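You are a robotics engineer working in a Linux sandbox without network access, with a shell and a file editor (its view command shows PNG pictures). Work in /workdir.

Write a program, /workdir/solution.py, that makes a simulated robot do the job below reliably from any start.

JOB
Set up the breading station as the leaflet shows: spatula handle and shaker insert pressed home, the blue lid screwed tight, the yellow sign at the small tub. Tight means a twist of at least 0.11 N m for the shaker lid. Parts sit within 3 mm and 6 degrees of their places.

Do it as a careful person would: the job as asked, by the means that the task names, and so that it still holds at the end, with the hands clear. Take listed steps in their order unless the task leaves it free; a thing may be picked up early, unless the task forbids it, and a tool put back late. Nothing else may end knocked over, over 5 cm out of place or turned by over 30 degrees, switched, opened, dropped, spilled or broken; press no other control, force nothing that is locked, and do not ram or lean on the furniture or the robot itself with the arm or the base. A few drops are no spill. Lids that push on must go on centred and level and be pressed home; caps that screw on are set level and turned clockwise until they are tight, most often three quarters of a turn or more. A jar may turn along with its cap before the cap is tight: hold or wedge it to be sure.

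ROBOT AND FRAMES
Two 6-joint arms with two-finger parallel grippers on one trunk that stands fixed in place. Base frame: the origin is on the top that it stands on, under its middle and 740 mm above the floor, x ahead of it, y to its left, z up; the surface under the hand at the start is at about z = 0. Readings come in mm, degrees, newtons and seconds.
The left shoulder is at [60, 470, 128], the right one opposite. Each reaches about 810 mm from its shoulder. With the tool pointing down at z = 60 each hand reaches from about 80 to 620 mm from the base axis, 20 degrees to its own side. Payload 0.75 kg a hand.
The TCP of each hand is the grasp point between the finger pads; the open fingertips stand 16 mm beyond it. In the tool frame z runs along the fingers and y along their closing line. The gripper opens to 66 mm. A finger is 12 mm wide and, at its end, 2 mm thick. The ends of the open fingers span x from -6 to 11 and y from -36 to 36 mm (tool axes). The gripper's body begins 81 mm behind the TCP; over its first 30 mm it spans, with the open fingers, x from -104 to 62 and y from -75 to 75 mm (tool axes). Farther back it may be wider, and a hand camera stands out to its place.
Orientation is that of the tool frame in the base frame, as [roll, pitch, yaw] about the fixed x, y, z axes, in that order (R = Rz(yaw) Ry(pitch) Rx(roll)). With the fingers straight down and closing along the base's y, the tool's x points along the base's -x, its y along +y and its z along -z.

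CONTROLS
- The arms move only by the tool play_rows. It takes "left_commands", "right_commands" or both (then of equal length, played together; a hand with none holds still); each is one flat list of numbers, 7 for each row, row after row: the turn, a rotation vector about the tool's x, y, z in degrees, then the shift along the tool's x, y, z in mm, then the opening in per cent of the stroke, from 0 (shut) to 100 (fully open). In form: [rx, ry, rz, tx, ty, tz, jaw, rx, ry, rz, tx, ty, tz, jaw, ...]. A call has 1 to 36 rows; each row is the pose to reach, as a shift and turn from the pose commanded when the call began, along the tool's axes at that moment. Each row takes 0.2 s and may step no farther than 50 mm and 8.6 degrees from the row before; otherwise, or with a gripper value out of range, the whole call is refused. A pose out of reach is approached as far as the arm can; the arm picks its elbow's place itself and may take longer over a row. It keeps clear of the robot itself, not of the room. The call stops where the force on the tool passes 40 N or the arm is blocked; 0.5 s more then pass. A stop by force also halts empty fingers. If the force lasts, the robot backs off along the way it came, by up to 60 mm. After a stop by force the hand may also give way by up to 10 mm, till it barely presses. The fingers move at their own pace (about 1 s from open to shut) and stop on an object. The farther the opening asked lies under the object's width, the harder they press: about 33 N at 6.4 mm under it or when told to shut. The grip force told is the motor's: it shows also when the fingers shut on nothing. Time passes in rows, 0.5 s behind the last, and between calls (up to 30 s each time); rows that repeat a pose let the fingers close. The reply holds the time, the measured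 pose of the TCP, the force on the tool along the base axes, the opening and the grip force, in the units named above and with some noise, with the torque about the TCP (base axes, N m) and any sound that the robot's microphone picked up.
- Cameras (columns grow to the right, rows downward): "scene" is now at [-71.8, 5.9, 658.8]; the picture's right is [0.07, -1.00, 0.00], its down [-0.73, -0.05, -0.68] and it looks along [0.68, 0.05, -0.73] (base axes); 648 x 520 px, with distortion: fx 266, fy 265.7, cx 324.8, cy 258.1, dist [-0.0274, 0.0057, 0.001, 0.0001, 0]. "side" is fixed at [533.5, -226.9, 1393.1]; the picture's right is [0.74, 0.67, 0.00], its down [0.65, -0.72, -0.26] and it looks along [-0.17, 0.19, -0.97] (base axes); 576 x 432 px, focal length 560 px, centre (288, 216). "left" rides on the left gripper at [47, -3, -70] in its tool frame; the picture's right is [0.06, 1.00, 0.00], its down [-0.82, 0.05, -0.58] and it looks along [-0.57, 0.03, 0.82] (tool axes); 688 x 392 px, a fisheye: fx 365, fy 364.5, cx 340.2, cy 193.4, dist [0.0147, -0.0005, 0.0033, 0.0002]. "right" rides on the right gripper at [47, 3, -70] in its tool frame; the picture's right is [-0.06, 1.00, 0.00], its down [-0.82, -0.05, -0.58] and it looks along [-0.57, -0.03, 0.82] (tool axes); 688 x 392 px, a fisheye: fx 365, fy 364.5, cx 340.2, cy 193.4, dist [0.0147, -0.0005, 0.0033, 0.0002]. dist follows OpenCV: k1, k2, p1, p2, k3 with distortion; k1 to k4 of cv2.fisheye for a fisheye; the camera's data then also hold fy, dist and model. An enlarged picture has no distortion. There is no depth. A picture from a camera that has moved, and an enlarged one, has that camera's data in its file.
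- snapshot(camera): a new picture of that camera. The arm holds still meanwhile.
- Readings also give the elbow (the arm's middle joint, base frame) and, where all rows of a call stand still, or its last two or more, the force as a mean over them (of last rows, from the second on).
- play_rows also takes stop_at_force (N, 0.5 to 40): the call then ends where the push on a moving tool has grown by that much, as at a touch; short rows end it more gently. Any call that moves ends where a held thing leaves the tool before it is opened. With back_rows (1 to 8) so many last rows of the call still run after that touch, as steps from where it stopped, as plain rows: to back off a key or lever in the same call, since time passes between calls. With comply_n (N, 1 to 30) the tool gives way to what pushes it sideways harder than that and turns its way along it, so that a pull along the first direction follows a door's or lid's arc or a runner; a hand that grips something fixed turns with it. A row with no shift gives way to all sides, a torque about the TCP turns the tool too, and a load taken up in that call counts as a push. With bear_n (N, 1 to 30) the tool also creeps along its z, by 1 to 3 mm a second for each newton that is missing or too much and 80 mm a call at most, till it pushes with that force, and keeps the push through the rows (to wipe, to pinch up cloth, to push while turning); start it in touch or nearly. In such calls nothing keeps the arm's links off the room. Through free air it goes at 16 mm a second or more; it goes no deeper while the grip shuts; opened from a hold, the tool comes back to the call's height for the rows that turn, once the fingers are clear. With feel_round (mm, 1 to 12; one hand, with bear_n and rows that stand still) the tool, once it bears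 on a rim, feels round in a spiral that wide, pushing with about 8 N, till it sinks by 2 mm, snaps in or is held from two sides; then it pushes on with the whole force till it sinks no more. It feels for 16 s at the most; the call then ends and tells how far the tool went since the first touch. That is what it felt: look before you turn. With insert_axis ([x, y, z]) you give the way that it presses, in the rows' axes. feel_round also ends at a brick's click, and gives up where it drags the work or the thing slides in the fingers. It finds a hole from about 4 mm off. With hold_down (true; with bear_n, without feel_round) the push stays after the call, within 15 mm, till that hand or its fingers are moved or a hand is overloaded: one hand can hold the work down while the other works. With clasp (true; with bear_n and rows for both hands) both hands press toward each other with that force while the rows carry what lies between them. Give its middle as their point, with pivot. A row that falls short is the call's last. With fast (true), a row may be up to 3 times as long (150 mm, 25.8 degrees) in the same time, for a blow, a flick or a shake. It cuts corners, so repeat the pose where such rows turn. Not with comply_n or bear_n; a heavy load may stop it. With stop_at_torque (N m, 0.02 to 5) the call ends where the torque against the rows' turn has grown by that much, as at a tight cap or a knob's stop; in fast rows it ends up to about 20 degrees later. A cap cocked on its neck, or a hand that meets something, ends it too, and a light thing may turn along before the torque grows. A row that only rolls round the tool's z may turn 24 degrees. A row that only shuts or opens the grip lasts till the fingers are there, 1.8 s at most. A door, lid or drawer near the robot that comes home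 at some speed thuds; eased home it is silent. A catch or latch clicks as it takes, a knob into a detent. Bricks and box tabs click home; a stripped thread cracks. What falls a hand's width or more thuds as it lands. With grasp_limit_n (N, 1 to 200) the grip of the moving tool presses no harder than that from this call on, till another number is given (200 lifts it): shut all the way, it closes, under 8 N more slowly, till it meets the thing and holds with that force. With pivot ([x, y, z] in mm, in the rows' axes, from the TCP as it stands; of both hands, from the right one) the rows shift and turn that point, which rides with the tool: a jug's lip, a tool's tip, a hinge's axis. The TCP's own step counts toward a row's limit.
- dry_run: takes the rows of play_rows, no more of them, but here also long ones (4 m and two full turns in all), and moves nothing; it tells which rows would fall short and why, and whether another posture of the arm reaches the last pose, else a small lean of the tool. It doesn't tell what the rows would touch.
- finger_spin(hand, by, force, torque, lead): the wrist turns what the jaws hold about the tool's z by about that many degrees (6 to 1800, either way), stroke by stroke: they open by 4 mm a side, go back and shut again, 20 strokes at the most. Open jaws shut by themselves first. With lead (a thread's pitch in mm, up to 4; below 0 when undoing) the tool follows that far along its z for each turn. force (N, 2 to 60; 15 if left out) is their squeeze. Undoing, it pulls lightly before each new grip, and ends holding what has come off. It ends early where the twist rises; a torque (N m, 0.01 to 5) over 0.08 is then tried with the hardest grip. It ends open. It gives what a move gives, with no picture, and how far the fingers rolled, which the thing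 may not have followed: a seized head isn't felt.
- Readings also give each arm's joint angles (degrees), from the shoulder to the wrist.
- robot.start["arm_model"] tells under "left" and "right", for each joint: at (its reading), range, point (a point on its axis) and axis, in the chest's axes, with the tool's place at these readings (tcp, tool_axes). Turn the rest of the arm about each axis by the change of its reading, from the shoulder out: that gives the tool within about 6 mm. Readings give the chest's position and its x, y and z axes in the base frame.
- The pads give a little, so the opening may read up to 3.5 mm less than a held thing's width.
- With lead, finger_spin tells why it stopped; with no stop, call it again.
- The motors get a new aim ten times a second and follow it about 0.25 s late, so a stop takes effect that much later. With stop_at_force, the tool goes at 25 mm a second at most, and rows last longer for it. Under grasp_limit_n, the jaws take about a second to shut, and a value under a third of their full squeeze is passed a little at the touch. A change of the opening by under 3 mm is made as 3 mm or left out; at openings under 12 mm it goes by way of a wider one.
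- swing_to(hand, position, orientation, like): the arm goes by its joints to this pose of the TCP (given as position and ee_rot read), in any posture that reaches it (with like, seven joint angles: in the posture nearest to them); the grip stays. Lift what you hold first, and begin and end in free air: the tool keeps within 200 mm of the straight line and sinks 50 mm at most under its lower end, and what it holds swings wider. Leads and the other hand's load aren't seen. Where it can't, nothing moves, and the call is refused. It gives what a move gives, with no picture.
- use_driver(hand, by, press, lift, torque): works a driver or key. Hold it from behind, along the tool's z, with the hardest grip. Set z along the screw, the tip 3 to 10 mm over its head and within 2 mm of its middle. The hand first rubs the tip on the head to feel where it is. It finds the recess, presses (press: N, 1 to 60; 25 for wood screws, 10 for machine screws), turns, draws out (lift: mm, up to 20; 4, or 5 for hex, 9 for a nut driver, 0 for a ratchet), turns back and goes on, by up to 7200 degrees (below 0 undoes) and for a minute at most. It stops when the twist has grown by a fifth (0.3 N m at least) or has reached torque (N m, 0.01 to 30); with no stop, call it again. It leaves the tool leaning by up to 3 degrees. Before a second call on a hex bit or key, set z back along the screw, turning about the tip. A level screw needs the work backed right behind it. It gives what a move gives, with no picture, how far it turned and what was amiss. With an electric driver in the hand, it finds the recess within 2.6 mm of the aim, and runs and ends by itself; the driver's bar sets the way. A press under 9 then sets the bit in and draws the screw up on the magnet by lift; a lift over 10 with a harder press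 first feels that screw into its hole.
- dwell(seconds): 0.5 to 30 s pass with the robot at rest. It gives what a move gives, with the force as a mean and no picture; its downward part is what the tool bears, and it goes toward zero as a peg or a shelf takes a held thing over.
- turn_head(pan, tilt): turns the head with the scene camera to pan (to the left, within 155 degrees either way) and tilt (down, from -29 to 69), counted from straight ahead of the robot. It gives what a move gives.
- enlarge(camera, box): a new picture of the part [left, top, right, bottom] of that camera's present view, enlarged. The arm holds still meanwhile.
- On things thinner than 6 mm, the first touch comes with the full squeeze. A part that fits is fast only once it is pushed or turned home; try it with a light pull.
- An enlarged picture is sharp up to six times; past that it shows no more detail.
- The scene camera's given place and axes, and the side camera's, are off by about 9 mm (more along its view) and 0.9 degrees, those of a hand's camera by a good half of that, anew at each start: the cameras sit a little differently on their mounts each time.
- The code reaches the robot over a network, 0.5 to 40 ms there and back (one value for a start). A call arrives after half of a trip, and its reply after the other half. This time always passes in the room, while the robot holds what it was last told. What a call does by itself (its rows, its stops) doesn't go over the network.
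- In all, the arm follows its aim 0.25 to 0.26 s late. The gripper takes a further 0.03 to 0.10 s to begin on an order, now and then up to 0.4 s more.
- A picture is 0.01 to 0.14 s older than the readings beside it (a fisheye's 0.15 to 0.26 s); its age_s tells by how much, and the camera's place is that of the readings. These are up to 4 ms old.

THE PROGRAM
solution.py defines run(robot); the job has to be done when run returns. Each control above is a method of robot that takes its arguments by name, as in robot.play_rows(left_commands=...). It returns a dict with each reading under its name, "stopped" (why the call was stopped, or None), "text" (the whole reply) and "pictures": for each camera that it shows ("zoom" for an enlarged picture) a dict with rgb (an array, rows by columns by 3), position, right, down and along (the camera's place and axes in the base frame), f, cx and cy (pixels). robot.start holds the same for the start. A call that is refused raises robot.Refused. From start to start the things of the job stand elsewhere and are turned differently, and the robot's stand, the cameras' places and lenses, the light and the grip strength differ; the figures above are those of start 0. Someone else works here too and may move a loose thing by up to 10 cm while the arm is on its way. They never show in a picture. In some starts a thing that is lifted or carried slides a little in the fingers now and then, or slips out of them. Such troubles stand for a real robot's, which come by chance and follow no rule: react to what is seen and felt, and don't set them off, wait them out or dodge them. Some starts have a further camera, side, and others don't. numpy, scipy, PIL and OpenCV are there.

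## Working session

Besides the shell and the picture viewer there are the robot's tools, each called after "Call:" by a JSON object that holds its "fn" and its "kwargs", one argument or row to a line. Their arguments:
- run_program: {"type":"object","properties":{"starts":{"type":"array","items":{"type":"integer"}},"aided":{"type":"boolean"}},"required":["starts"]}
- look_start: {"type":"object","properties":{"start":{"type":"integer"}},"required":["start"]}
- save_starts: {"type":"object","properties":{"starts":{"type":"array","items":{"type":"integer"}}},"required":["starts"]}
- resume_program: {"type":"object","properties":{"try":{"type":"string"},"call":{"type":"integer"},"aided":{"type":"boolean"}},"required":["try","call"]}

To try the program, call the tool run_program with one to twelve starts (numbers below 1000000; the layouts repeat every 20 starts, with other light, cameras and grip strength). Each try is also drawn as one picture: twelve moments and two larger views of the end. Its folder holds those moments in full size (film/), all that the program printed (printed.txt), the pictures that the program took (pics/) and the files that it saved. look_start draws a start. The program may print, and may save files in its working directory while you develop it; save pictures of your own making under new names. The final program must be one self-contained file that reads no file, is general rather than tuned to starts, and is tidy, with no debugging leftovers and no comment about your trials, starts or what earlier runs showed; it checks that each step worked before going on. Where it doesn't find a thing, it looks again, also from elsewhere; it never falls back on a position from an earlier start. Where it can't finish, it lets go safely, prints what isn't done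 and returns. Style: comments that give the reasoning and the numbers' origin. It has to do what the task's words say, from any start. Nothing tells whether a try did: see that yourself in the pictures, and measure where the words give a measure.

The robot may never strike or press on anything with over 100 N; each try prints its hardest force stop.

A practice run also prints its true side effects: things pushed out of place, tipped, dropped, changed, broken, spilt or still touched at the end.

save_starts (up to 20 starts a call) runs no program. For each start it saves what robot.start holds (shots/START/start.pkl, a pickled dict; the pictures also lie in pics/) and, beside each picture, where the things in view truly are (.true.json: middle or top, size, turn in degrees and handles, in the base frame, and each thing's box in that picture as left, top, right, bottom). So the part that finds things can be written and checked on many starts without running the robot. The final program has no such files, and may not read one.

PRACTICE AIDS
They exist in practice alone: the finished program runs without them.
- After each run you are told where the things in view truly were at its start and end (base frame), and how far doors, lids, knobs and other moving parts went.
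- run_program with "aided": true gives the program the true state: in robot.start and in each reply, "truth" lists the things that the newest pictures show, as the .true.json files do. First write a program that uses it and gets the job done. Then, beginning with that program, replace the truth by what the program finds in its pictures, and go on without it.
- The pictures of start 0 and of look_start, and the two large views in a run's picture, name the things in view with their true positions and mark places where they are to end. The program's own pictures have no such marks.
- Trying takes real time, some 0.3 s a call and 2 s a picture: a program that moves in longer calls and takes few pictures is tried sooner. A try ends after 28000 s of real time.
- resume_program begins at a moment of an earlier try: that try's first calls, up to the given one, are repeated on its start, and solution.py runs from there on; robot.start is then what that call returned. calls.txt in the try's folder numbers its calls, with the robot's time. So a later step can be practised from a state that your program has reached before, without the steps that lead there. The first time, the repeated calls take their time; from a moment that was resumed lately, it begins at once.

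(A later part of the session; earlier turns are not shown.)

```bash
cd /workdir && wc -l src/* && cat src/h_plan.py
```

```text
   147 src/a_geom.py
   111 src/b_shapes.py
   177 src/c_models.py
   297 src/d_vision.py
   125 src/e_belief.py
   182 src/f_arm.py
   234 src/g_sight.py
   129 src/gh_hunt.py
   280 src/h_plan.py
   252 src/i_scout.py
   396 src/j_job.py
  2330 total


# ---------------------------------------------------------------------------------------------
# Planning: which hand takes a thing how, and by which way an arm gets somewhere.
# ---------------------------------------------------------------------------------------------

class Grasp:
    """The tool in a thing's axes. The fingers close along closing and reach depth past point; lean turns them
    about the closing line, away from straight down."""

    def __init__(self, point, closing, width, depth, lean, cost=0.0):
        closing = unit(closing)
        along = turn(closing * lean) @ unit(closing * closing[2] - Z)
        axes = np.c_[np.cross(closing, along), closing, along]
        self.pad = np.array([3.0, 0, TIP - depth])  # the fingers' ends lie 3 mm toward the camera
        self.pose = pose(point - axes @ self.pad, axes)
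        self.width, self.cost, self.kind, self.spin = width, cost + (lean / 70) ** 2, self, 0
        self.opening, self.release = min(width + 22, STROKE), width + 8

    def spun(self, angle):
        out = copy.copy(self)
        out.pose, out.spin = pose(rotation=Z * angle) @ self.pose, angle
        return out

    def as_held(self, local):
        """The grasp as it has turned out, with the thing at this pose in the tool's axes."""
        out = copy.copy(self)
        out.pose, out.cost, out.kind, out.spin = inverse(local), 0.0, out, 0
        return out


def leans(most, step):
    return np.arange(-most, most + 1, step)


def wall_grasps(side, height):
    outward = [0, 1, -4.5 / (height - 6)]
    return [Grasp([along, side / 2 - 2.7, height - 11], np.multiply(outward, way), 2.7, 10, lean, abs(along) / 15)
            for along in (0, -15, 15) for way in (1, -1) for lean in leans(45, 15)]


def sign_grasps():
    return ([Grasp([0, 0, 30], X, 50, 8, lean, 0.5) for lean in leans(50, 10)]
            + [Grasp([along, 0, 36], Y, 5, depth, lean, (12 - depth) / 5 + abs(along) / 30)
               for along in (0, -16, 16) for depth in (4, 12) for lean in leans(48, 12)])


GRASPS = {
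    "spatula head": [Grasp([along, 0, 63], Y, 10.9, 8, lean, abs(along) / 40) for along in (0, -15, 15) for lean in leans(60, 10)]
    + [Grasp([0, 0, 62], X, 47.6, 8, lean, 1.0) for lean in leans(60, 15)],
    "spatula handle": [Grasp([0, 0, height], Y, 6, 10, lean, height / 100) for height in (55, 70, 90, 120, 155) for lean in leans(90, 15)],
    "shaker": [Grasp([0, 0, 50], Y, 49.5, 12, lean) for lean in leans(60, 10)],
    "insert": [Grasp([0, 0, 7], Y, 39, 3, lean, abs(lean) / 20) for lean in leans(36, 6)],
    "lid": [Grasp([0, 0, 15], Y, 49.2, 8, lean, abs(lean) / 30) for lean in leans(36, 6)],
    "sifter": [Grasp([0, 0, 48], Y, 22.4, 8, lean, abs(lean) / 30) for lean in leans(40, 10)],
    "small tub": wall_grasps(105, 44), "large tub": wall_grasps(130, 50),
    "yellow sign": sign_grasps(), "orange sign": sign_grasps(),
}
GRASPS = {name: [grasp for grasp in grasps if least_gap(apply(grasp.pose, BODY), THINGS[name].blocks) > 6]
          for name, grasps in GRASPS.items()}
# The table and the trunk.
FIXED = np.array([block(2000, 3000, -50, 0, x=500), block(130, 130, 0, 750)])
BACK = pose((0, 0, -45))  # from here the open fingers go in along their length, and to here they draw back


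def cheapest(options, surcharge):
    """The option (bound, ...) with the least bound plus surcharge, which is slow to tell and never below 0."""
    best = np.inf, None
    for option in sorted(options, key=lambda option: option[0]):
        if option[0] >= best[0]:
            break
        cost = option[0] + surcharge(option)
        if cost < best[0]:
            best = cost, option
    return best


def tightness(room):
    return np.inf if room < 1 else 0.3 * max(0.0, 7 - room)


class Planner:
    def __init__(self, cell):
        self.cell, self.belief = cell, cell.belief
        self.tried = []  # (thing, arm, tool's pose) of earlier plans; a step that is tried again is tried another way

    def obstacles(self, but=(), arm=None):
        """Blocks of all that stands about, and of the given arm with its load."""
        loose = [name for name in self.belief.things() if name not in but and not any(
            self.belief.rides_on(name, other.name) for other in self.cell.arms.values() if other is not arm)]
        return np.concatenate([FIXED, self.belief.blocks(loose)] + (list(arm.blocks(arm.joints, arm.opening)) if arm else []))

    def room(self, arm, joints, opening, obstacles, load=None):
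        """The least gap to the obstacles; body and links, less well known than the fingers, count as 6 mm thicker.
        As dry runs tell, the robot also keeps its forearms 135 mm from a line 240 mm long across its trunk."""
        fingers, body = arm.blocks(joints, opening)
        if load is not None:
            fingers = np.r_[fingers, apply(arm.tool_at(joints), load)]
        forearm = np.linspace(*arm.model.chain(joints - arm.linkage.zeros)[1][2:4], 8)
        aloof = np.hypot(forearm[:, 0], np.maximum(np.abs(forearm[:, 1]) - 120, 0)).min() - 138
        return min(least_gap(fingers, obstacles), least_gap(body, obstacles, 46) - 6, aloof)

    def stances(self, name, place, rise, obstacles, holds, picking):
        """All ways to hold a thing at a pose and rise above it, as (strain, arm, grasp, tightness)."""
        out = []
        for (arm, base), angle in itertools.product(holds, range(0, 360, THINGS[name].period or 15)):
            grasp = base.spun(angle)
            tool = place @ grasp.pose
            if tool[2, 2] > 0.2 or not arm.within(tool, 600):
                continue
            postures = [arm.joints_for(t) for t in (tool, tool @ BACK, shifted(tool, Z * rise))]
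            strain = max(arm.strain(joints) for joints in postures)
            if strain < np.inf:
                opening = grasp.opening if picking else grasp.release
                tight = functools.cache(functools.partial(self.tightness_of, arm, postures, opening, obstacles))
                again = sum((thing, hand) == (name, arm) and np.abs(difference(tool, other)).max() < 20 for thing, hand, other in self.tried)
                out.append((strain + grasp.cost / 2 + 1.5 * again, arm, grasp, tight))
        return out

    def tightness_of(self, arm, postures, opening, obstacles):
        return tightness(min(self.room(arm, *state, obstacles) for state in zip(postures, (opening, STROKE, opening))))

    def transfer(self, name, seat, rises, holder):
        """How to bring a thing to its seat from where it stands or is held: (arm, grasp), the second hand's (arm, grasp,
        meeting place) or None, and the angle by which the thing will sit turned in its seat, as its symmetry allows."""
        obstacles = self.obstacles(but=[name])
        holds = list(itertools.product(self.cell.arms.values(), GRASPS[name]))
        if holder:
            held = holder.grasp.as_held(self.belief.frames[name].local)
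            picks, holds = [(0.0, holder, held, lambda: 0.0)], [(holder, held)] + [hold for hold in holds if hold[0] is not holder]
        else:
            picks = self.stances(name, self.belief.pose(name), rises[0], obstacles, holds, True)
        places = self.stances(name, seat, rises[1], obstacles, holds, False)
        turned = 0.0 if THINGS[name].period == 0 else np.inf if name in SIGNS else 4.0
        direct = [(a[0] + b[0] + (turned if a[2].spin != b[2].spin else 0), a, b)
                  for a in picks for b in places if a[1] is b[1] and a[2].kind is b[2].kind]
        cost, option = cheapest(direct, lambda option: option[1][3]() + option[2][3]())
        chosen, meeting = option, None
        note(f"   plan {name}: {len(picks)} picks {len(places)} places, direct {cost:.1f}")  #DBG
        extra = 3.0  # a second grasp is a second chance of a mishap
        if cost > extra + 1:
            picks, places = ([s for s in sorted(stances, key=lambda s: s[0])[:150] if s[3]() < np.inf] for stances in (picks, places))
            pairs = [(extra + a[0] + b[0] + a[3]() + b[3](), a, b) for a in picks for b in places if a[1] is not b[1]]
            meetings = {}

            def surcharge(option):
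                price, meetings[option[1][2], option[2][2]] = self.meeting(name, *option[1][1:3], *option[2][1:3], obstacles)
                return price

            other, option = cheapest([pair for pair in pairs if pair[0] < cost], surcharge)
            note(f"   plan {name}: handover {other:.1f} after {len(meetings)}")  #DBG
            if other < cost:
                chosen, meeting = option, meetings[option[1][2], option[2][2]]
        if chosen is None:
            raise Trouble(f"no hand can bring the {name} to its place")
        first, second = (stance[1:3] for stance in chosen[1:])
        self.tried += [(name, arm, place @ grasp.pose) for (arm, grasp), place in ((first, self.belief.pose(name)), (second, seat))]
        return (first, None, second[1].spin - first[1].spin) if meeting is None else (first, (*second, meeting), 0)

    def reach_for(self, name, grasps):
        """The arm and the grasp, of those given, that get at a thing most easily where it is."""
        holds = list(itertools.product(self.cell.arms.values(), grasps))
        stances = self.stances(name, self.belief.pose(name), 30, self.obstacles(but=[name]), holds, False)
        option = cheapest(stances, lambda stance: stance[3]())[1]
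        if option is None:
            raise Trouble(f"no hand gets at the {name}")
        return option[1:3]

    def stroke(self, place, grasps, but):
        """The arm that can best turn a round thing clockwise, and its grasps along that stroke, 10 degrees apart.
        A long stroke is better, up to what one call holds, and so is one with the fingers upright."""
        obstacles, best = self.obstacles(but), (0.0, None, None)
        for arm, base in itertools.product(self.cell.arms.values(), grasps):
            ring = [base.spun(-angle) for angle in range(0, 360, 10)]
            postures = [arm.joints_for(place @ grasp.pose) for grasp in ring]
            free = [arm.within(place @ grasp.pose, 600) and arm.strain(joints) < 1.5 and self.room(arm, joints, STROKE, obstacles) > 8
                    for grasp, joints in zip(ring, postures)]
            for first in range(36):
                run = list(itertools.takewhile(lambda k: free[k] and np.abs(postures[k] - postures[k - 1]).max() < 30,
                                               np.arange(first, first + 13) % 36))
                merit = run and (len(run) - 1) / (1 + base.cost / 2 + max(arm.strain(postures[k]) for k in run) / 5)
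                if run and merit > best[0]:
                    best = merit, arm, [ring[k] for k in run]
        if best[1] is None:
            raise Trouble("no hand can turn the lid")
        return best[1:]

    def meeting(self, name, giver, held, taker, grasp, obstacles):
        """Cost and pose of the thing for handing it from one grasp to another, low over the table's middle."""
        def hand(which, back=False):
            return apply(which.pose @ BACK if back else which.pose, np.r_[finger_blocks(round(STROKE if back else which.opening)), BODY])

        apart = least_gap(hand(held), hand(grasp))
        if apart >= 4:
            apart = min(apart, least_gap(hand(held, True), hand(grasp)), least_gap(hand(held), hand(grasp, True)))
        if apart < 4:
            return np.inf, None
        options = []
        for x, y, z, yaw in itertools.product((310, 370), (-70, 0, 70), (70, 120), range(0, 360, 30)):
            place = flat_pose(x, y, z, yaw)
            tools = [(giver, place @ held.pose), (taker, place @ grasp.pose)]
            if all(arm.within(tool, 570) for arm, tool in tools):
                postures = [arm.joints_for(tool) for arm, tool in tools]
                options.append((giver.strain(postures[0]) + taker.strain(postures[1]) + (z - 70) / 200, place, postures))

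        def surcharge(option):
            _, place, (mine, yours) = option
            load = apply(inverse(held.pose), THINGS[name].blocks)
            room = min(self.room(giver, mine, held.opening, obstacles, load), self.room(taker, yours, grasp.opening, obstacles),
                       least_gap(giver.blocks(mine, held.opening)[1], taker.blocks(yours, grasp.opening)[1]))
            return 0.0 if room > 18 else np.inf

        cost, option = cheapest(options, surcharge)
        return cost + tightness(apart - 3), option and option[1]

    def route(self, arm, goal):
        """Joint stations by which an arm gets to the goal's joint angles with 15 mm of room, or failing that with 8.
        Near its ends the way needs no more room than they have."""
        start, obstacles = arm.joints, self.obstacles(arm=self.cell.other(arm))
        opening = arm.opening if arm.load else STROKE
        load = arm.load and apply(self.belief.frames[arm.load].local, THINGS[arm.load].blocks)
        ends = [(arm.tool_at(joints), self.room(arm, joints, opening, obstacles, load)) for joints in (start, goal)]

        def clear(stations, margin, grace):
            path = arm.spaced(stations, 20.0, 5.0)
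            for k in sorted(range(len(path)), key=lambda k: -((k + 1) & -(k + 1))):  # coarse to fine
                tool = arm.tool_at(path[k])
                need = min(room - 1 + 0.2 * max(np.linalg.norm(tool[:3, 3] - end[:3, 3]) - grace, 0) for end, room in ends)
                if self.room(arm, path[k], opening, obstacles, load) < min(margin, need):
                    return False
            return True

        # A way may leave each end upward or backward along the fingers, and may pass a point off the straight line.
        exits = [[[]] + [[arm.joints_for(tool)] for way in (30, 70, 140) for tool in (shifted(end, Z * way), end @ pose(Z * -way))]
                 for end, _ in ends]
        exits = [[way for way in ways if all(arm.strain(joints) < np.inf for joints in way)] for ways in exits]
        ways, random = [a + b for a, b in itertools.product(*exits)], np.random.default_rng(0)
        for _ in range(300):
            spread = random.uniform(0.2, 1) * np.array([25, 20, 20, 15, 15, 15])
            middle = start + (goal - start) * random.uniform(0.2, 0.8) + [0, -12, 0, 0, 0, 0] + random.normal(size=6) * spread
            if arm.strain(middle) < np.inf:
                first, last = (options[random.integers(len(options))] for options in exits)
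                ways.append(first + [middle] + last)
        ways = sorted(([start] + way + [goal] for way in ways),
                      key=lambda way: np.linalg.norm(np.diff(way, axis=0) * [8, 8, 6, 3, 3, 2], axis=1).sum())
        for (margin, grace), stations in itertools.product(((15, 10), (8, 70)), ways):
            if clear(stations, margin, grace):
                note(f"      route {arm.name} via {len(stations) - 2} margin {margin}; ends {ends[0][1]:.0f} {ends[1][1]:.0f}")  #DBG
                return stations[1:]
        raise Trouble(f"no free way for the {arm.name} hand")

    def aimed(self, arm, target, yaw, dip, distance):
        """The tool's pose that points its camera, which looks 35 degrees aside from the fingers, at a target."""
        tool = tool_down((0, 0, 0), yaw, 55 - dip)
        camera = tool @ self.belief.frames[arm.camera].local
        return shifted(tool, target - camera[:3, 2] * distance - camera[:3, 3])

    def outlook(self, arm, points, dips=(15, 30, 45), eyes=()):
        """Cost and joint angles of a posture from which an arm's camera sees a box of points, across the lines of sight
        of the head and of any other eyes; of the given angles of view, the lowest is best."""
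        target, head = points.mean(0), self.belief.pose("scene camera")
        obstacles = np.r_[self.obstacles(arm=self.cell.other(arm)), [points]]
        sights, faces, options = unit(target - np.array([head[:3, 3], *eyes])), self.cell.screens(arm.name, arm), []
        for yaw, dip, distance in itertools.product(range(0, 360, 20), dips, (240, 320, 400)):
            tool = self.aimed(arm, target, yaw, dip, distance)
            camera, joints = tool @ self.belief.frames[arm.camera].local, arm.joints_for(tool)
            parallel = ((sights @ camera[:3, 2]) ** 2).sum()
            cost = arm.strain(joints) / 3 + 2 * parallel + dip / 60 + distance / 500 + np.abs(joints - arm.joints).max() / 200
            options.append((cost, joints, camera))

        def surcharge(option):
            _, joints, camera = option
            if self.room(arm, joints, STROKE, obstacles) < 35:
                return np.inf
            own = faces_of(np.concatenate(arm.blocks(joints, STROKE)))
            return sum(4 * hidden(apply(inverse(eye), points), apply(inverse(eye), screens)).mean()
                       for eye, screens in ((camera, faces), (head, own)))

        cost, option = cheapest(options, surcharge)
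        return cost, option and option[1]
```

```bash
cd /workdir && cat src/j_job.py
```

```text
# ---------------------------------------------------------------------------------------------
# The job, in the leaflet's order.
# ---------------------------------------------------------------------------------------------

class Seat:
    """Where a part belongs: on which base, where its foot lies there, how deep it goes in, by how much it may be off
    as it enters (the gap round it and the chamfers that lead it in), and how high it rests before it is made fast."""

    def __init__(self, base, foot, depth, play, loose=0.0):
        self.base, self.local, self.depth, self.play, self.loose = base, pose(foot), depth, play, loose


def on_board(name, play):
    x, y, _, _, top, _ = HOLDERS[name]
    return Seat("board", (x, y, BOARD_TOP), top - BOARD_TOP, play)


SEATS = {
    "spatula head": on_board("spatula head", 2.6),
    "spatula handle": Seat("spatula head", (0, 0, 55), 20, 1.8, loose=4.0),
    "shaker": on_board("shaker", 2.8),
    "insert": Seat("shaker", (0, 0, 82.6), 8, 2.0, loose=1.5),
    "lid": Seat("shaker", (0, 0, 72.4), 21, 2.2, loose=6.0),
    "small tub": on_board("small tub", 4.0),
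    "large tub": on_board("large tub", 4.0),
    "sifter": Seat("large tub", (0, 0, 4.2), 46, 4.0),
    "yellow sign": on_board("yellow sign", 2.6),
    "orange sign": on_board("orange sign", 2.6),
}
PRESSES = {"spatula handle": (11, 15, 19), "insert": (18, 24, 30)}  # N, tried in turn till the fit snaps
LID_TURNS = [Grasp([0, 0, 15], Y, 49.2, 8, lean, abs(lean) / 30) for lean in leans(48, 6)]
LEAD = 4.0  # mm that the lid sinks in a turn
# N m at which a stroke stops, and the slow one that checks it: well over the 0.11 asked, and under the 0.33 at which the pads slip.
TWISTS = (0.16, 0.2)


class Job(Scout):
    def __init__(self, robot):
        super().__init__(robot)
        self.seated, self.fast = {}, set()  # each seated part's turn in its seat; the parts that are pressed or screwed home

    # ----- Taking a thing

    def landmarks(self, name):
        """The two standing things nearest to a thing."""
        others = [other for other in self.belief.things() if other not in (name, "leaflet", *self.cell.doubtful)
                  and not any(self.belief.rides_on(other, hand) for hand in self.arms)]
        return sorted(others, key=lambda other: least_gap(self.belief.blocks([name]), self.belief.blocks([other]), 300))[:2]

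    def sight(self, arm, name):
        """Looks at a thing from just in front of it, and once more and wider if the two cameras do not agree."""
        for slack in (1.5, 8):
            self.belief.loosen(name, scatter_of(slack, slack, 0.2, 0.3, 0.3, slack))
            far = self.cell.look("scene", [name, arm.name], np.r_[self.cell.corners(name, 5 + 2 * slack), self.fingers(arm)])[name]
            near = self.cell.look(arm.name, [name, *self.landmarks(name)])[name]
            note_state(self, name, arm)  #DBG
            if (far or near) and (False not in (far, near) or slack > 5):
                return
        if not self.holder(name):
            self.cell.doubtful.add(name)
        raise Trouble(f"the {name} is not where it was")

    def close_on(self, arm, name, grasp, goal):
        arm.settle_at(goal, (1.4, 2.0), grasp.pad)
        arm.grip(0)
        note(f"   gripped {name}: {arm.opening}")  #DBG
        # The opening reads up to 3.5 mm less than the width.
        if not max(grasp.width - 5, grasp.width / 3) < arm.opening < grasp.width + 2.5:
            raise Trouble(f"the fingers did not get the {name}")

    def reach_in(self, arm, name, grasp, place):
        """Comes near a thing, looks at it and shuts the fingers on it. place() tells its pose as it is then known."""
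        self.travel(arm, arm.joints_for(place() @ grasp.pose @ BACK))
        self.sight(arm, name)
        if grasp.opening < STROKE:
            arm.grip(grasp.opening)
        goal = place() @ grasp.pose
        try:
            stopped = arm.follow([arm.joints_for(goal @ pose(Z * -short)) for short in (36, 18, 0)], 15.0, touching=True)
            if stopped or np.linalg.norm(difference(arm.tool, goal)[:3]) > 8:
                arm.ease()
                raise Trouble(f"the {arm.name} hand met something on its way to the {name}")
            arm.resync()
            self.close_on(arm, name, grasp, goal)
        except Trouble:
            self.let_go(arm, grasp.opening)
            raise

    def take(self, arm, name, grasp):
        """Takes a thing from where it stands, or from the other hand."""
        self.reach_in(arm, name, grasp, lambda: self.belief.pose(name))
        # The pads centre it between them and square it to their faces; along them it stays where it was.
        self.belief.hang(name, arm.name)
        lever = carried(self.belief.frames[name].local[:3, 3] - grasp.pad)
        self.belief.loosen(name, lever @ scatter_of(1, 3, 1, 4, 2, 4) @ lever.T)
        self.belief.assume(name, arm.name, inverse(grasp.pose), lever @ scatter_of(9, 0.7, 9, 1.5, 15, 1.5) @ lever.T)
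        arm.grasp, arm.held_at = grasp, arm.opening

    def holder(self, name):
        return next((arm for arm in self.arms.values() if arm.load == name), None)

    def let_go(self, arm, opening):
        arm.grip(opening)
        self.slide(arm, arm.tool @ BACK)

    def rise_for(self, name):
        """How far a thing has to be lifted to be clear of all round it."""
        obstacles, blocks = self.planner.obstacles(but=[name]), self.belief.blocks([name])
        return next((rise for rise in range(20, 90, 5) if least_gap(blocks + Z * rise, obstacles) > 15), 90)

    def pick(self, arm, name, grasp, rise):
        """Takes and lifts a thing. One that binds in its stand would take the tray along; it is then set back."""
        support = self.belief.frames[name].parent
        self.take(arm, name, grasp)
        start = arm.tool
        stopped = arm.follow(arm.line(shifted(start, Z * rise)), 12.0, touching=True)
        short = rise - (arm.tool[2, 3] - start[2, 3])
        note(f"   lifted {name}, short by {short:.1f}")  #DBG
        if stopped or short > 12 or (name in IN_STANDS and support in SUPPORTS and not self.track(support)):
            arm.follow(arm.line(start), 12.0, touching=True)
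            arm.ease()
            self.belief.hang(name, support)
            self.cell.doubtful.add(name)
            self.let_go(arm, grasp.opening)
            raise Trouble(f"the {name} did not come free")
        arm.resync()

    def may_have_slid(self, arm, amount=1.0):
        """A held thing can slide along the pads and turn about their closing line; a tub that is held by a wall also droops."""
        lever = carried(self.belief.frames[arm.load].local[:3, 3] - arm.grasp.pad)
        droop = 2.0 if THINGS[arm.load].shape.milky else 0.7
        self.belief.loosen(arm.load, amount ** 2 * lever @ scatter_of(2, 0.3, 2, droop, 3, droop) @ lever.T)

    def hand_over(self, giver, taker, grasp, meeting):
        name = giver.load
        self.travel(giver, giver.joints_for(meeting @ inverse(self.belief.frames[name].local)))
        self.may_have_slid(giver, 2.0)
        self.cell.look("scene", [name, giver.name], np.r_[self.cell.corners(name, 15), self.fingers(giver)])
        self.cell.look(giver.name, [name])
        self.take(taker, name, grasp)
        self.let_go(giver, giver.grasp.opening)

    # ----- Setting a thing in its seat

    def seat_pose(self, name, spin=0.0):
        return self.belief.pose(SEATS[name].base) @ SEATS[name].local @ pose(rotation=Z * spin)

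    def mouth(self, name):
        """Points round the opening that a part goes into, and round the part's foot just above it."""
        seat, size = SEATS[name], THINGS[name].high[:2] * 2
        return apply(self.seat_pose(name), block(*(size + 3), seat.depth + 1, seat.depth + 14))

    def inspect(self, name, cameras, arm):
        """Looks at a part and its seat. True if the part shows in most of the pictures that can tell, and its base in one."""
        mouth, base = self.mouth(name), SEATS[name].base
        around = np.r_[self.cell.corners(name, 8), mouth + 25 * unit(mouth - mouth.mean(0))]
        marks, sights = [base, name] if base == "board" else [base, "board", name], []
        for camera in cameras:
            sights.append(self.cell.look(camera, marks, None if camera == arm.name else around))
        note_state(self, name, arm)  #DBG
        part, under = ([sight[mark] for sight in sights] for mark in (name, base))
        return part.count(True) >= max(1, part.count(False)) and (True in under or False not in under)

    def inspect_held(self, arm, cameras, slid):
        name = arm.load
        self.may_have_slid(arm, slid)
        if not self.inspect(name, cameras, arm):
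            self.track("board")
            self.may_have_slid(arm, 4.0)
            if not self.inspect(name, cameras, arm):
                raise Trouble(f"the {name} and its place are not both to be seen")

    def miss(self, name, spin):
        """By how much a part is off its seat: across, in height and in turn."""
        off = difference(self.seat_pose(name, spin), self.belief.pose(name))
        note(f"   off {name}: {off.round(1)}")  #DBG
        return np.linalg.norm(off[:2]), off[2], np.linalg.norm(off[3:] if THINGS[name].period else off[3:5])

    def height(self, name):
        return self.belief.pose(name)[2, 3] - self.seat_pose(name)[2, 3]

    def tool_for(self, arm, spin, height):
        return shifted(self.seat_pose(arm.load, spin), Z * height) @ inverse(self.belief.frames[arm.load].local)

    def watchers(self, arm, name):
        """The cameras for a fit. For a close one the other hand comes to look on from the side."""
        other = self.cell.other(arm)
        outlook = self.planner.outlook(other, self.mouth(name))[1] if SEATS[name].play < 3.5 else None
        if outlook is None:
            return ["scene", arm.name]
        self.travel(other, outlook)
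        self.cell.look(other.name, ["board"])
        return ["scene", arm.name, other.name]

    def line_up(self, arm, spin):
        """Brings the held part to just above its seat, checked by sight. Returns the cameras that see it there."""
        name = arm.load
        seat = SEATS[name]
        self.travel(arm, arm.joints_for(self.tool_for(arm, spin, seat.depth + 22)))
        cameras = self.watchers(arm, name)
        self.inspect_held(arm, cameras, 1.5)
        for attempt in range(4):
            goal = self.tool_for(arm, spin, seat.depth + 4)
            if arm.strain(arm.joints_for(goal)) == np.inf:
                raise Trouble(f"the {name} has slid too far in the fingers")
            if attempt == 0 or self.miss(name, spin)[2] > 1.5:
                self.slide(arm, goal, 8.0)
            arm.settle_at(goal, (seat.play / 3, 2.5), self.belief.frames[name].local[:3, 3])
            self.inspect_held(arm, cameras, 0.4)
            across, _, askew = self.miss(name, spin)
            if across < seat.play / 2 and askew < 2.5:
                break
        return cameras

    def lower(self, arm, spin):
        """Lowers the held part in short steps. Where it lags 4 mm behind them it has met something, and the hand feels
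        round for the way on. Returns whether it has gone in."""
        name = arm.load
        seat, aim, feels = SEATS[name], self.height(name), 0
        while self.height(name) > seat.loose + 0.8 and aim > seat.loose - 3:
            aim = max(aim - (5 if aim > seat.depth - 8 else 8), seat.loose - 3)
            stopped = arm.follow(arm.line(self.tool_for(arm, spin, aim)), 6.0, touching=True)
            self.miss(name, spin)  #DBG
            if stopped or self.height(name) > max(aim + 4, seat.loose + max(2.5, seat.depth / 8)):
                if feels == 2:
                    break
                arm.bear(6 if name in PRESSES else 12, feel_round=2.5)
                arm.ease()
                self.miss(name, spin)  #DBG
                aim, feels = self.height(name), feels + 1
        return self.height(name) < min(seat.depth - 3, seat.loose + seat.depth / 3)

    def press(self, arm, name, forces):
        """Presses harder and harder till the fit snaps home."""
        for force in forces:
            if "snap" in self.cell.sounds:
                break
            arm.bear(force, 8)
        if "snap" in self.cell.sounds:
            self.fast.add(name)

    def set_down(self, arm, spin):
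        name = arm.load
        seat, cameras = SEATS[name], self.line_up(arm, spin)
        checkpoint(self, f"lined up {name}", spin=spin, cameras=cameras)  #DBG
        self.cell.sounds = ""
        if not self.lower(arm, spin):
            self.slide(arm, shifted(arm.tool, Z * (seat.depth + 15 - self.height(name))), 8.0)
            raise Trouble(f"the {name} did not go in")
        if name in PRESSES:
            self.press(arm, name, PRESSES[name])
        arm.ease()
        self.miss(name, spin)  #DBG
        # Once let go it rights itself and drops what is left of the way.
        drop = max(self.height(name), 0)
        self.belief.put(name, Frame(seat.base, shifted(seat.local @ pose(rotation=Z * spin), Z * drop / 2)),
                        scatter_of(1.5, 1.5, 1.5 + drop / 2, 1.5, 1.5, 2))
        self.let_go(arm, arm.grasp.release)
        self.check_seat(name, spin, cameras, arm)

    def check_seat(self, name, spin, cameras, arm):
        """The job allows 3 mm and 6 degrees. A part that is all the way down is held closer than that across by its seat."""
        seat = SEATS[name]
        self.track("board")
        if seat.base != "board":
            self.belief.loosen(seat.base, scatter_of(0.5, 0.5, 0, 0.4, 0.4, 0.7))
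        if not self.inspect(name, cameras, arm):
            self.cell.doubtful.add(name)
            raise Trouble(f"the {name} is not seen in its place")
        across, height, askew = self.miss(name, spin)
        if across > 5 or askew > 5 or height > 2.5 + (0 if name in self.fast else seat.loose):
            raise Trouble(f"the {name} does not sit right")
        self.seated[name] = spin
        note(f"   SEATED {name} fast {name in self.fast}")  #DBG

    def bring(self, name):
        holder = self.holder(name)
        rise = 0 if holder else self.rise_for(name)
        (arm, grasp), second, spin = self.planner.transfer(name, self.seat_pose(name), (rise, SEATS[name].depth + 22), holder)
        self.rest(self.cell.other(arm))
        if not holder:
            self.pick(arm, name, grasp, rise)
        if second:
            self.hand_over(arm, *second)
            arm = second[0]
        self.set_down(arm, spin)

    # ----- Making things fast

    def push_home(self, name):
        """Where the grip was too weak to press a part home, the shut fingertips push on its top."""
        top = THINGS[name].high[2]
        arm, grasp = self.planner.reach_for(name, [Grasp([0, 0, top], Y, 0, 0, lean) for lean in leans(48, 6)])
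        self.rest(self.cell.other(arm))
        self.travel(arm, arm.joints_for(shifted(self.belief.pose(name) @ grasp.pose, Z * 30)))
        arm.grip(0)
        self.sight(arm, name)
        goal = shifted(self.belief.pose(name) @ grasp.pose, Z * 7)
        self.slide(arm, goal, 8.0)
        arm.settle_at(goal, (0.9, 2.5), grasp.pad)
        self.cell.sounds = ""
        self.press(arm, name, (*PRESSES[name][1:], 30))
        arm.ease()
        self.slide(arm, shifted(arm.tool, Z * 35))
        self.track("board")
        if name not in self.fast:
            raise Trouble(f"the {name} did not snap home")

    def screw(self):
        """The shaker stands too far off for upright fingers, so the hand swings round the lid's axis, stroke by stroke.
        The square holder keeps the shaker from turning along. The lid is tight when two strokes in a row end on the twist."""
        def axis():
            return pose(self.belief.pose("lid")[:3, 3])

        arm, stroke = self.planner.stroke(axis(), LID_TURNS, ["lid", "insert", "shaker"])
        self.rest(self.cell.other(arm))
        self.reach_in(arm, "lid", stroke[0], axis)
        turned, stiff = 0.0, False
        while True:
            start, middle = arm.tool, axis()
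            stations = [arm.joints_for(shifted(middle, -Z * (0.5 + LEAD * k / 36)) @ grasp.pose) for k, grasp in enumerate(stroke)]
            stopped = arm.follow(stations[1:], 6.0 if stiff else 11.0, touching=True, stop_at_torque=TWISTS[stiff])
            went = -difference(start, arm.tool)[5]
            if not stopped:
                arm.ease()
            tight, stiff, turned = stiff and "torque" in str(stopped) and went < 30, "torque" in str(stopped), turned + went
            arm.grip(STROKE)
            self.belief.frames["lid"].local[2, 3] -= np.clip(LEAD * went / 360, 0, max(self.height("lid"), 0))
            self.belief.loosen("lid", scatter_of(0, 0, 0.7, 0, 0, 0))
            seen = self.watch_lid(arm)
            note(f"   screw went {went:.0f} {stopped} height {self.height('lid'):.1f} seen {seen}")  #DBG
            # It takes a turn and a half; after two and a half it is only spinning.
            if tight or not seen or turned > 900 or (stopped and not stiff):
                break
            back = stroke[min(int(went / 10), len(stroke) - 1)::-1] if went > 0 else stroke[:1]
            try:
                if arm.follow([arm.joints_for(axis() @ grasp.pose) for grasp in back], 14.0):
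                    raise Trouble(f"the {arm.name} hand met something beside the lid")
                self.close_on(arm, "lid", stroke[0], axis() @ stroke[0].pose)
            except Trouble:
                self.let_go(arm, STROKE)
                raise
        self.let_go(arm, STROKE)
        if not tight or self.height("lid") > SEATS["lid"].loose / 2:
            raise Trouble("the lid is not screwed down tight")
        self.fast.add("lid")

    def watch_lid(self, arm):
        self.track("board")
        self.belief.loosen("shaker", scatter_of(0.4, 0.4, 0, 0.3, 0.3, 0.7))
        return self.inspect("lid", ["scene", arm.name], arm)

    # ----- The whole

    def is_done(self, name):
        return name in self.seated and (name in self.fast or not SEATS[name].loose)

    def do(self, name):
        if name not in self.seated:
            if not self.holder(name):
                self.survey()
            if name in self.cell.doubtful or name not in self.belief.frames:
                raise Trouble(f"the {name} is not to be found")
            self.track("board")
            self.bring(name)
        checkpoint(self, f"seated {name}")  #DBG
        if not self.is_done(name):
            self.screw() if name == "lid" else self.push_home(name)

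    def run(self):
        self.clear_view()
        self.find_furniture()
        for arm in self.arms.values():
            self.calibrate(arm)
            self.rest(arm)
        for name in SEATS:
            checkpoint(self, f"before {name}")  #DBG
            for attempt in range(3):
                if self.is_done(name) or not (SEATS[name].base == "board" or SEATS[name].base in self.seated):
                    break
                try:
                    self.do(name)
                except Trouble as trouble:
                    note(f"TROUBLE {trouble}")  #DBG
                    checkpoint(self, f"trouble {name} {attempt}")  #DBG
                    print(trouble)
            if self.holder(name):
                return
        for arm in self.arms.values():
            self.rest(arm)


def run(robot):
    Job(robot).run()
```

```bash
cd /workdir && cat src/i_scout.py
```

```text
# ---------------------------------------------------------------------------------------------
# Moving about, and getting to know the place.
# ---------------------------------------------------------------------------------------------

CARGO = {"utensil tray": ["sifter", "shaker", "lid", "insert", "spatula head", "spatula handle"],
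         "tub tray": ["large tub", "small tub", "yellow sign", "orange sign"]}
PARTS = list(itertools.chain(*CARGO.values()))
HEAD_POSES = [(5, 58), (20, 50), (-12, 50)]  # pan and tilt; the first has the whole work in the picture's middle


class Mover:
    def __init__(self, robot):
        self.cell = Cell(robot)
        self.belief, self.planner, self.arms = self.cell.belief, Planner(self.cell), self.cell.arms

    def travel(self, arm, joints):
        """Takes an arm somewhere, with open fingers unless they hold something. If it is stopped it tries once more."""
        for _ in range(2):
            stations = self.planner.route(arm, joints)
            arm.jaw = arm.jaw if arm.load else STROKE
            stopped = arm.follow(stations, 30.0 if arm.load else 45.0)
            if not stopped:
                return
        raise Trouble(f"the {arm.name} arm was stopped on its way: {stopped}")

    @staticmethod
    def slide(arm, goal, step=15.0):
        stopped = arm.follow(arm.line(goal), step) and arm.follow(arm.line(goal), step)
        if stopped:
            raise Trouble(f"the {arm.name} hand was stopped: {stopped}")

    @staticmethod
    def resting(arm):
        """Beside its shoulder an arm hides nothing and is in nobody's way."""
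        side = np.sign(arm.model.shoulder[1])
        return arm.joints_for(tool_down(arm.model.shoulder + [110, 130 * side, 150], 40 * side))

    def rest(self, arm):
        if np.abs(arm.joints - self.resting(arm)).max() > 10:
            self.travel(arm, self.resting(arm))

    @staticmethod
    def fingers(arm):
        return apply(arm.tool, block(40, arm.opening + 50, -45, TIP + 10))


class Scout(Mover):
    def __init__(self, robot):
        super().__init__(robot)
        self.memory = None, {}  # the head's whole picture at the last survey, and where the parts then were

    def clear_view(self):
        """Nothing is known yet, so the hands draw in and up, well over the tallest part (174 mm), before they swing aside."""
        for arm in self.arms.values():
            out = (arm.tool[:3, 3] - arm.model.shoulder) * [1, 1, 0]
            high = arm.model.shoulder * [1, 1, 0] + unit(out) * min(np.linalg.norm(out), 400) + 280 * Z
            arm.jaw = STROKE
            for joints in (arm.joints_for(pose(high, arm.tool[:3, :3])), self.resting(arm)):
                if arm.follow([joints], 45.0):
                    arm.follow([joints], 45.0)

    def turn_head(self, pan, tilt):
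        self.cell.call("turn_head", pan=pan, tilt=tilt)
        return self.cell.picture("scene")

    def find_furniture(self):
        """Finds board, leaflet and trays with what is on them; what is missing is sought again with the head turned."""
        known = self.belief.frames
        for head in HEAD_POSES:
            self.turn_head(*head)
            for name in ("board", "leaflet"):
                if name not in known:
                    self.locate(name, WORK_MIDDLE, 450)
            for _ in STANDS:
                self.find_tray([name for name in STANDS if name not in known])
            if all(name in known for name in FURNITURE):
                if head != HEAD_POSES[0]:
                    self.turn_head(*HEAD_POSES[0])
                return
        raise Trouble("not to be seen: " + ", ".join(name for name in FURNITURE if name not in known))

    def locate(self, name, middle, radius):
        """Seeks board, leaflet or a tray in the whole picture, and takes its pose from an enlarged one. Returns that, or None."""
        cell = self.cell
        best = cell.seek(cell.picture("scene"), name, middle, radius)
        if best:
            picture = cell.picture("scene", apply(best[1], THINGS[name].corners * 1.15))
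            fits = [cell.try_at(picture, name, best[1] @ pose(rotation=Z * flip), slack, slack / 2.7)
                    for slack in (4, 9) for flip in (0, 180)[:1 + (name in STANDS)]]
            best = max(fits, key=lambda fit: fit[0])
            if best[0] > GOOD_MATCH:
                cell.enter(picture, name, best[1])
                return picture
        return None

    def find_tray(self, trays):
        cell = self.cell
        rough = trays and cell.seek(cell.picture("scene"), trays[0], WORK_MIDDLE, 650)
        if not rough:
            return
        picture = cell.picture("scene", apply(rough[1], block(260, 350, 0, 60)))
        # From afar the trays look alike, and so do their ends; the stands and what stands in them tell.
        options = []
        for tray, flip in itertools.product(trays, (0, 180)):
            quality, place = cell.try_at(picture, tray, rough[1] @ pose(rotation=Z * flip), 5, 2)
            filled = np.mean([self.stand_for(picture, name, tray, place)[0] for name in CARGO[tray] if name in IN_STANDS])
            note(f"      {tray} {flip}: {quality:.2f} {filled:.2f}")  #DBG
            options.append((quality + filled / 2, tray, place))
        _, tray, place = max(options, key=lambda option: option[0])
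        cell.enter(picture, tray, place)
        for name in CARGO[tray]:
            if name in IN_STANDS:
                stand = self.stand_for(picture, name, tray, self.belief.pose(tray))[1]
                self.belief.put(name, Frame(tray, stand), scatter_of(1.2, 1.2, 0.6, 1.5, 1.5, 2))
                if cell.observe(picture, name) is not False:
                    continue
                self.belief.forget(name)
            found = cell.seek(picture, name, self.belief.pose(tray)[:3, 3], 190, tries=3)
            if found:
                cell.enter(picture, name, self.facing(name, found[1], self.belief.pose(tray)))

    def stand_for(self, picture, name, tray, place):
        """Of a tray's stands that fit a thing, the one that shows its colour best: (how well, the thing's pose on the tray)."""
        fitting = [pose((x, y, TRAY_FLOOR)) for x, y, width, _, _, wall in STANDS[tray]
                   if abs(width - 2 * wall - 2 * THINGS[name].high[0]) < 5]
        return max(((self.cell.colour_at(picture, name, place @ stand), stand) for stand in fitting), key=lambda option: option[0])

    @staticmethod
    def facing(name, place, like):
        """Of the poses that look the same, the one that is turned most like another."""
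        off = yaw_of(inverse(like) @ place)
        return place @ pose(rotation=Z * (wrap(off, THINGS[name].period or 1e-6) - off))

    def calibrate(self, arm):
        """Three views of known things in different postures tell the arm's errors to a few millimetres."""
        side, board = np.sign(arm.model.shoulder[1]), self.belief.pose("board")[:3, 3]
        tray = min(STANDS, key=lambda name: np.linalg.norm(self.belief.pose(name)[:3, 3] - arm.model.shoulder))
        for target, yaw, dip, distance, marks in ((board, -70, 42, 460, ["board"]), (board, -105, 35, 470, ["board"]),
                                                  (self.belief.pose(tray)[:3, 3], -25, 65, 360, [tray, *CARGO[tray][:2]])):
            self.travel(arm, arm.joints_for(self.planner.aimed(arm, target, yaw * side, dip, distance)))
            self.cell.look(arm.name, [arm.name, *marks])
            self.cell.look("scene", [arm.name], self.fingers(arm))
            note_state(self)  #DBG

    def track(self, support):
        """Board and trays are light and slide when a part rubs on them. Returns the picture that shows one, or None.
        One that has slid along an edge still fits by half, so the match has to be a good one."""
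        for slack in (8, 35):
            self.belief.loosen(support, scatter_of(slack, slack, 0, 0, 0, slack / 3.5))
            before = self.belief.pose(support)  #DBG
            picture = self.cell.picture("scene", self.cell.corners(support, 2 * slack))
            if self.cell.observe(picture, support, 0.6 if slack < 20 else 0.5):
                note(f"   tracked {support} {difference(before, self.belief.pose(support))[[0, 1, 5]].round(1)}")  #DBG
                return picture
        return None

    def survey(self):
        """A part may have fallen, or someone else may have moved one. With both arms out of the way, looks whether each
        is where it is believed to be, and seeks those that are not."""
        cell, belief = self.cell, self.belief
        for arm in self.arms.values():
            self.rest(arm)
        pictures = {None: None}
        for support in (*SUPPORTS, None):
            picture = support and (self.track(support) or self.locate(support, belief.pose(support)[:3, 3], 150))
            for name in PARTS:
                if name in belief.frames and name not in cell.doubtful and belief.root(name) == (support or name):
                    belief.loosen(name, scatter_of(0.7, 0.7, 0, 0, 0, 0.7))
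                    if not picture or cell.observe(picture, name) is False:
                        picture = None
                        if cell.observe(cell.picture("scene", cell.corners(name, 20)), name) is False:
                            cell.doubtful.add(name)
        whole = cell.picture("scene"), belief.pose("view")
        # What fell may hide what it fell on, so it comes first.
        missing = [name for name in PARTS if name in cell.doubtful or name not in belief.frames]
        for name in sorted(missing, key=lambda name: name not in belief.frames or belief.pose(name)[2, 3] > -500):
            self.find(name, *whole)
        if not cell.doubtful:
            self.memory = whole[0], {name: belief.pose(name) for name in PARTS}

    def spots(self, name, picture, eye, near):
        """Where in the head's whole picture a thing may be. Returns how likely each pixel is the thing's, and spots of the
        table with the doubt about each (mm), likeliest first. Since the last survey only what has moved shows a change."""
        (before, poses), view = self.memory, inverse(eye)
        changed, left = np.ones(picture.size[::-1], np.float32), np.zeros(picture.size[::-1], np.uint8)
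        if before:
            change = np.linalg.norm(picture.colour - before.colour, axis=2)
            changed = np.clip(change / (3 * np.median(change)) - 1, 0, 1)  # the median is the grain
            outline = cv2.convexHull(picture.project(apply(view @ poses[name], THINGS[name].corners)).astype(np.int32))
            left = cv2.dilate(cv2.fillConvexPoly(left, outline, 1), np.ones((5, 5)))
        likely = np.where(left, 0.6, changed) * (picture.tinted(TINTS[name]) if name in TINTS else 1)
        size = np.sort(THINGS[name].high - THINGS[name].low)[1:].mean()
        heat = cv2.GaussianBlur(np.float32(likely * np.where(left, 0.2, 1)), (0, 0), size * picture.focal[0] / 2100)
        grid = np.array(np.meshgrid(np.arange(60, 700, 4), np.arange(-700, 700, 4), 0)).reshape(3, -1).T
        heat = View.at(heat, picture.project(apply(view, grid)))
        # What shows no change is hidden, most likely near where it was last.
        merit, out = (heat + 0.02) / (1 + (np.linalg.norm(grid[:, :2] - near[:2], axis=1) / 200) ** 2), []
        for _ in range(6):
            best = merit.argmax()
            out.append((grid[best].astype(float), 8 + THINGS[name].high.max() / 6 if heat[best] > 0.1 else 45))
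            merit = merit * (np.linalg.norm(grid - grid[best], axis=1) > 70)
        return likely, out

    def close_views(self, name, spot):
        """Views of a spot by the head's camera, and by the hands' from two other sides."""
        cell, reach = self.cell, 2 * THINGS[name].high.max() if name in ("small tub", "large tub", "sifter") else THINGS[name].high.max()
        around = spot + block(reach + 100, reach + 100, 0, 70)
        for arm in self.arms.values():
            self.rest(arm)
        views, eyes = [cell.keep(cell.picture("scene", around), name)], []
        for _ in range(2):
            outlooks = [(*self.planner.outlook(arm, around, (35, 50, 65), eyes), arm) for arm in self.arms.values()]
            _, joints, arm = min(outlooks, key=lambda outlook: outlook[0])
            if joints is not None:
                self.rest(cell.other(arm))
                self.travel(arm, joints)
                picture = cell.picture(arm.name)
                for support in SUPPORTS:
                    cell.observe(picture, support)
                views.append(cell.keep(picture, name))
                eyes.append(self.belief.pose("view")[:3, 3])
        return views

    def find(self, name, picture, eye):
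        """Seeks a thing that may lie anyhow, spot by spot, and enters it if it is found."""
        cell, belief = self.cell, self.belief
        note(f"   FIND {name}")  #DBG
        last = belief.pose(name if name in belief.frames else next(tray for tray in CARGO if name in CARGO[tray]))
        cell.doubtful.add(name)
        likely, spots = self.spots(name, picture, eye, last[:3, 3])
        whole = View(picture, eye, None, likely)
        for spot, spread in spots:
            hunt, best = Hunt(name, whole, self.close_views(name, spot)), (GOOD_MATCH, None)
            for guess in hunt.guesses(spot, spread) + [place for place in (last, self.memory[1].get(name)) if place is not None]:
                quality, place = hunt.refine(guess)
                # It rests on something and lies in nothing.
                gap = least_gap(apply(place, THINGS[name].blocks), self.planner.obstacles(but=cell.doubtful))
                note(f"      hunt {name} spot {spot} {spread:.0f}: q {quality:.2f} gap {gap:.1f} at {apply(place, THINGS[name].middle).round()} tilt {tilt_of(place):.0f}")  #DBG
                quality -= 0.1 * (gap > 6) + 0.1 * (gap < -6)
                best = max(best, (quality, place), key=lambda fit: fit[0])
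            if best[1] is not None:
                place = hunt.right_way_up(best[1])
                lever = carried(-place[:3, :3] @ THINGS[name].middle)
                belief.put(name, Frame("scene camera", inverse(belief.pose("scene camera")) @ place), np.zeros((6, 6)))
                belief.hang(name, None)
                belief.loosen(name, lever @ scatter_of(1.2, 1.2, 1.2, 1.5, 1.5, 1.5) @ lever.T)
                belief.hang(name, cell.support_at(apply(place, THINGS[name].middle)))
                cell.doubtful.discard(name)
                note_found(self, name, best[0])  #DBG
                return
```

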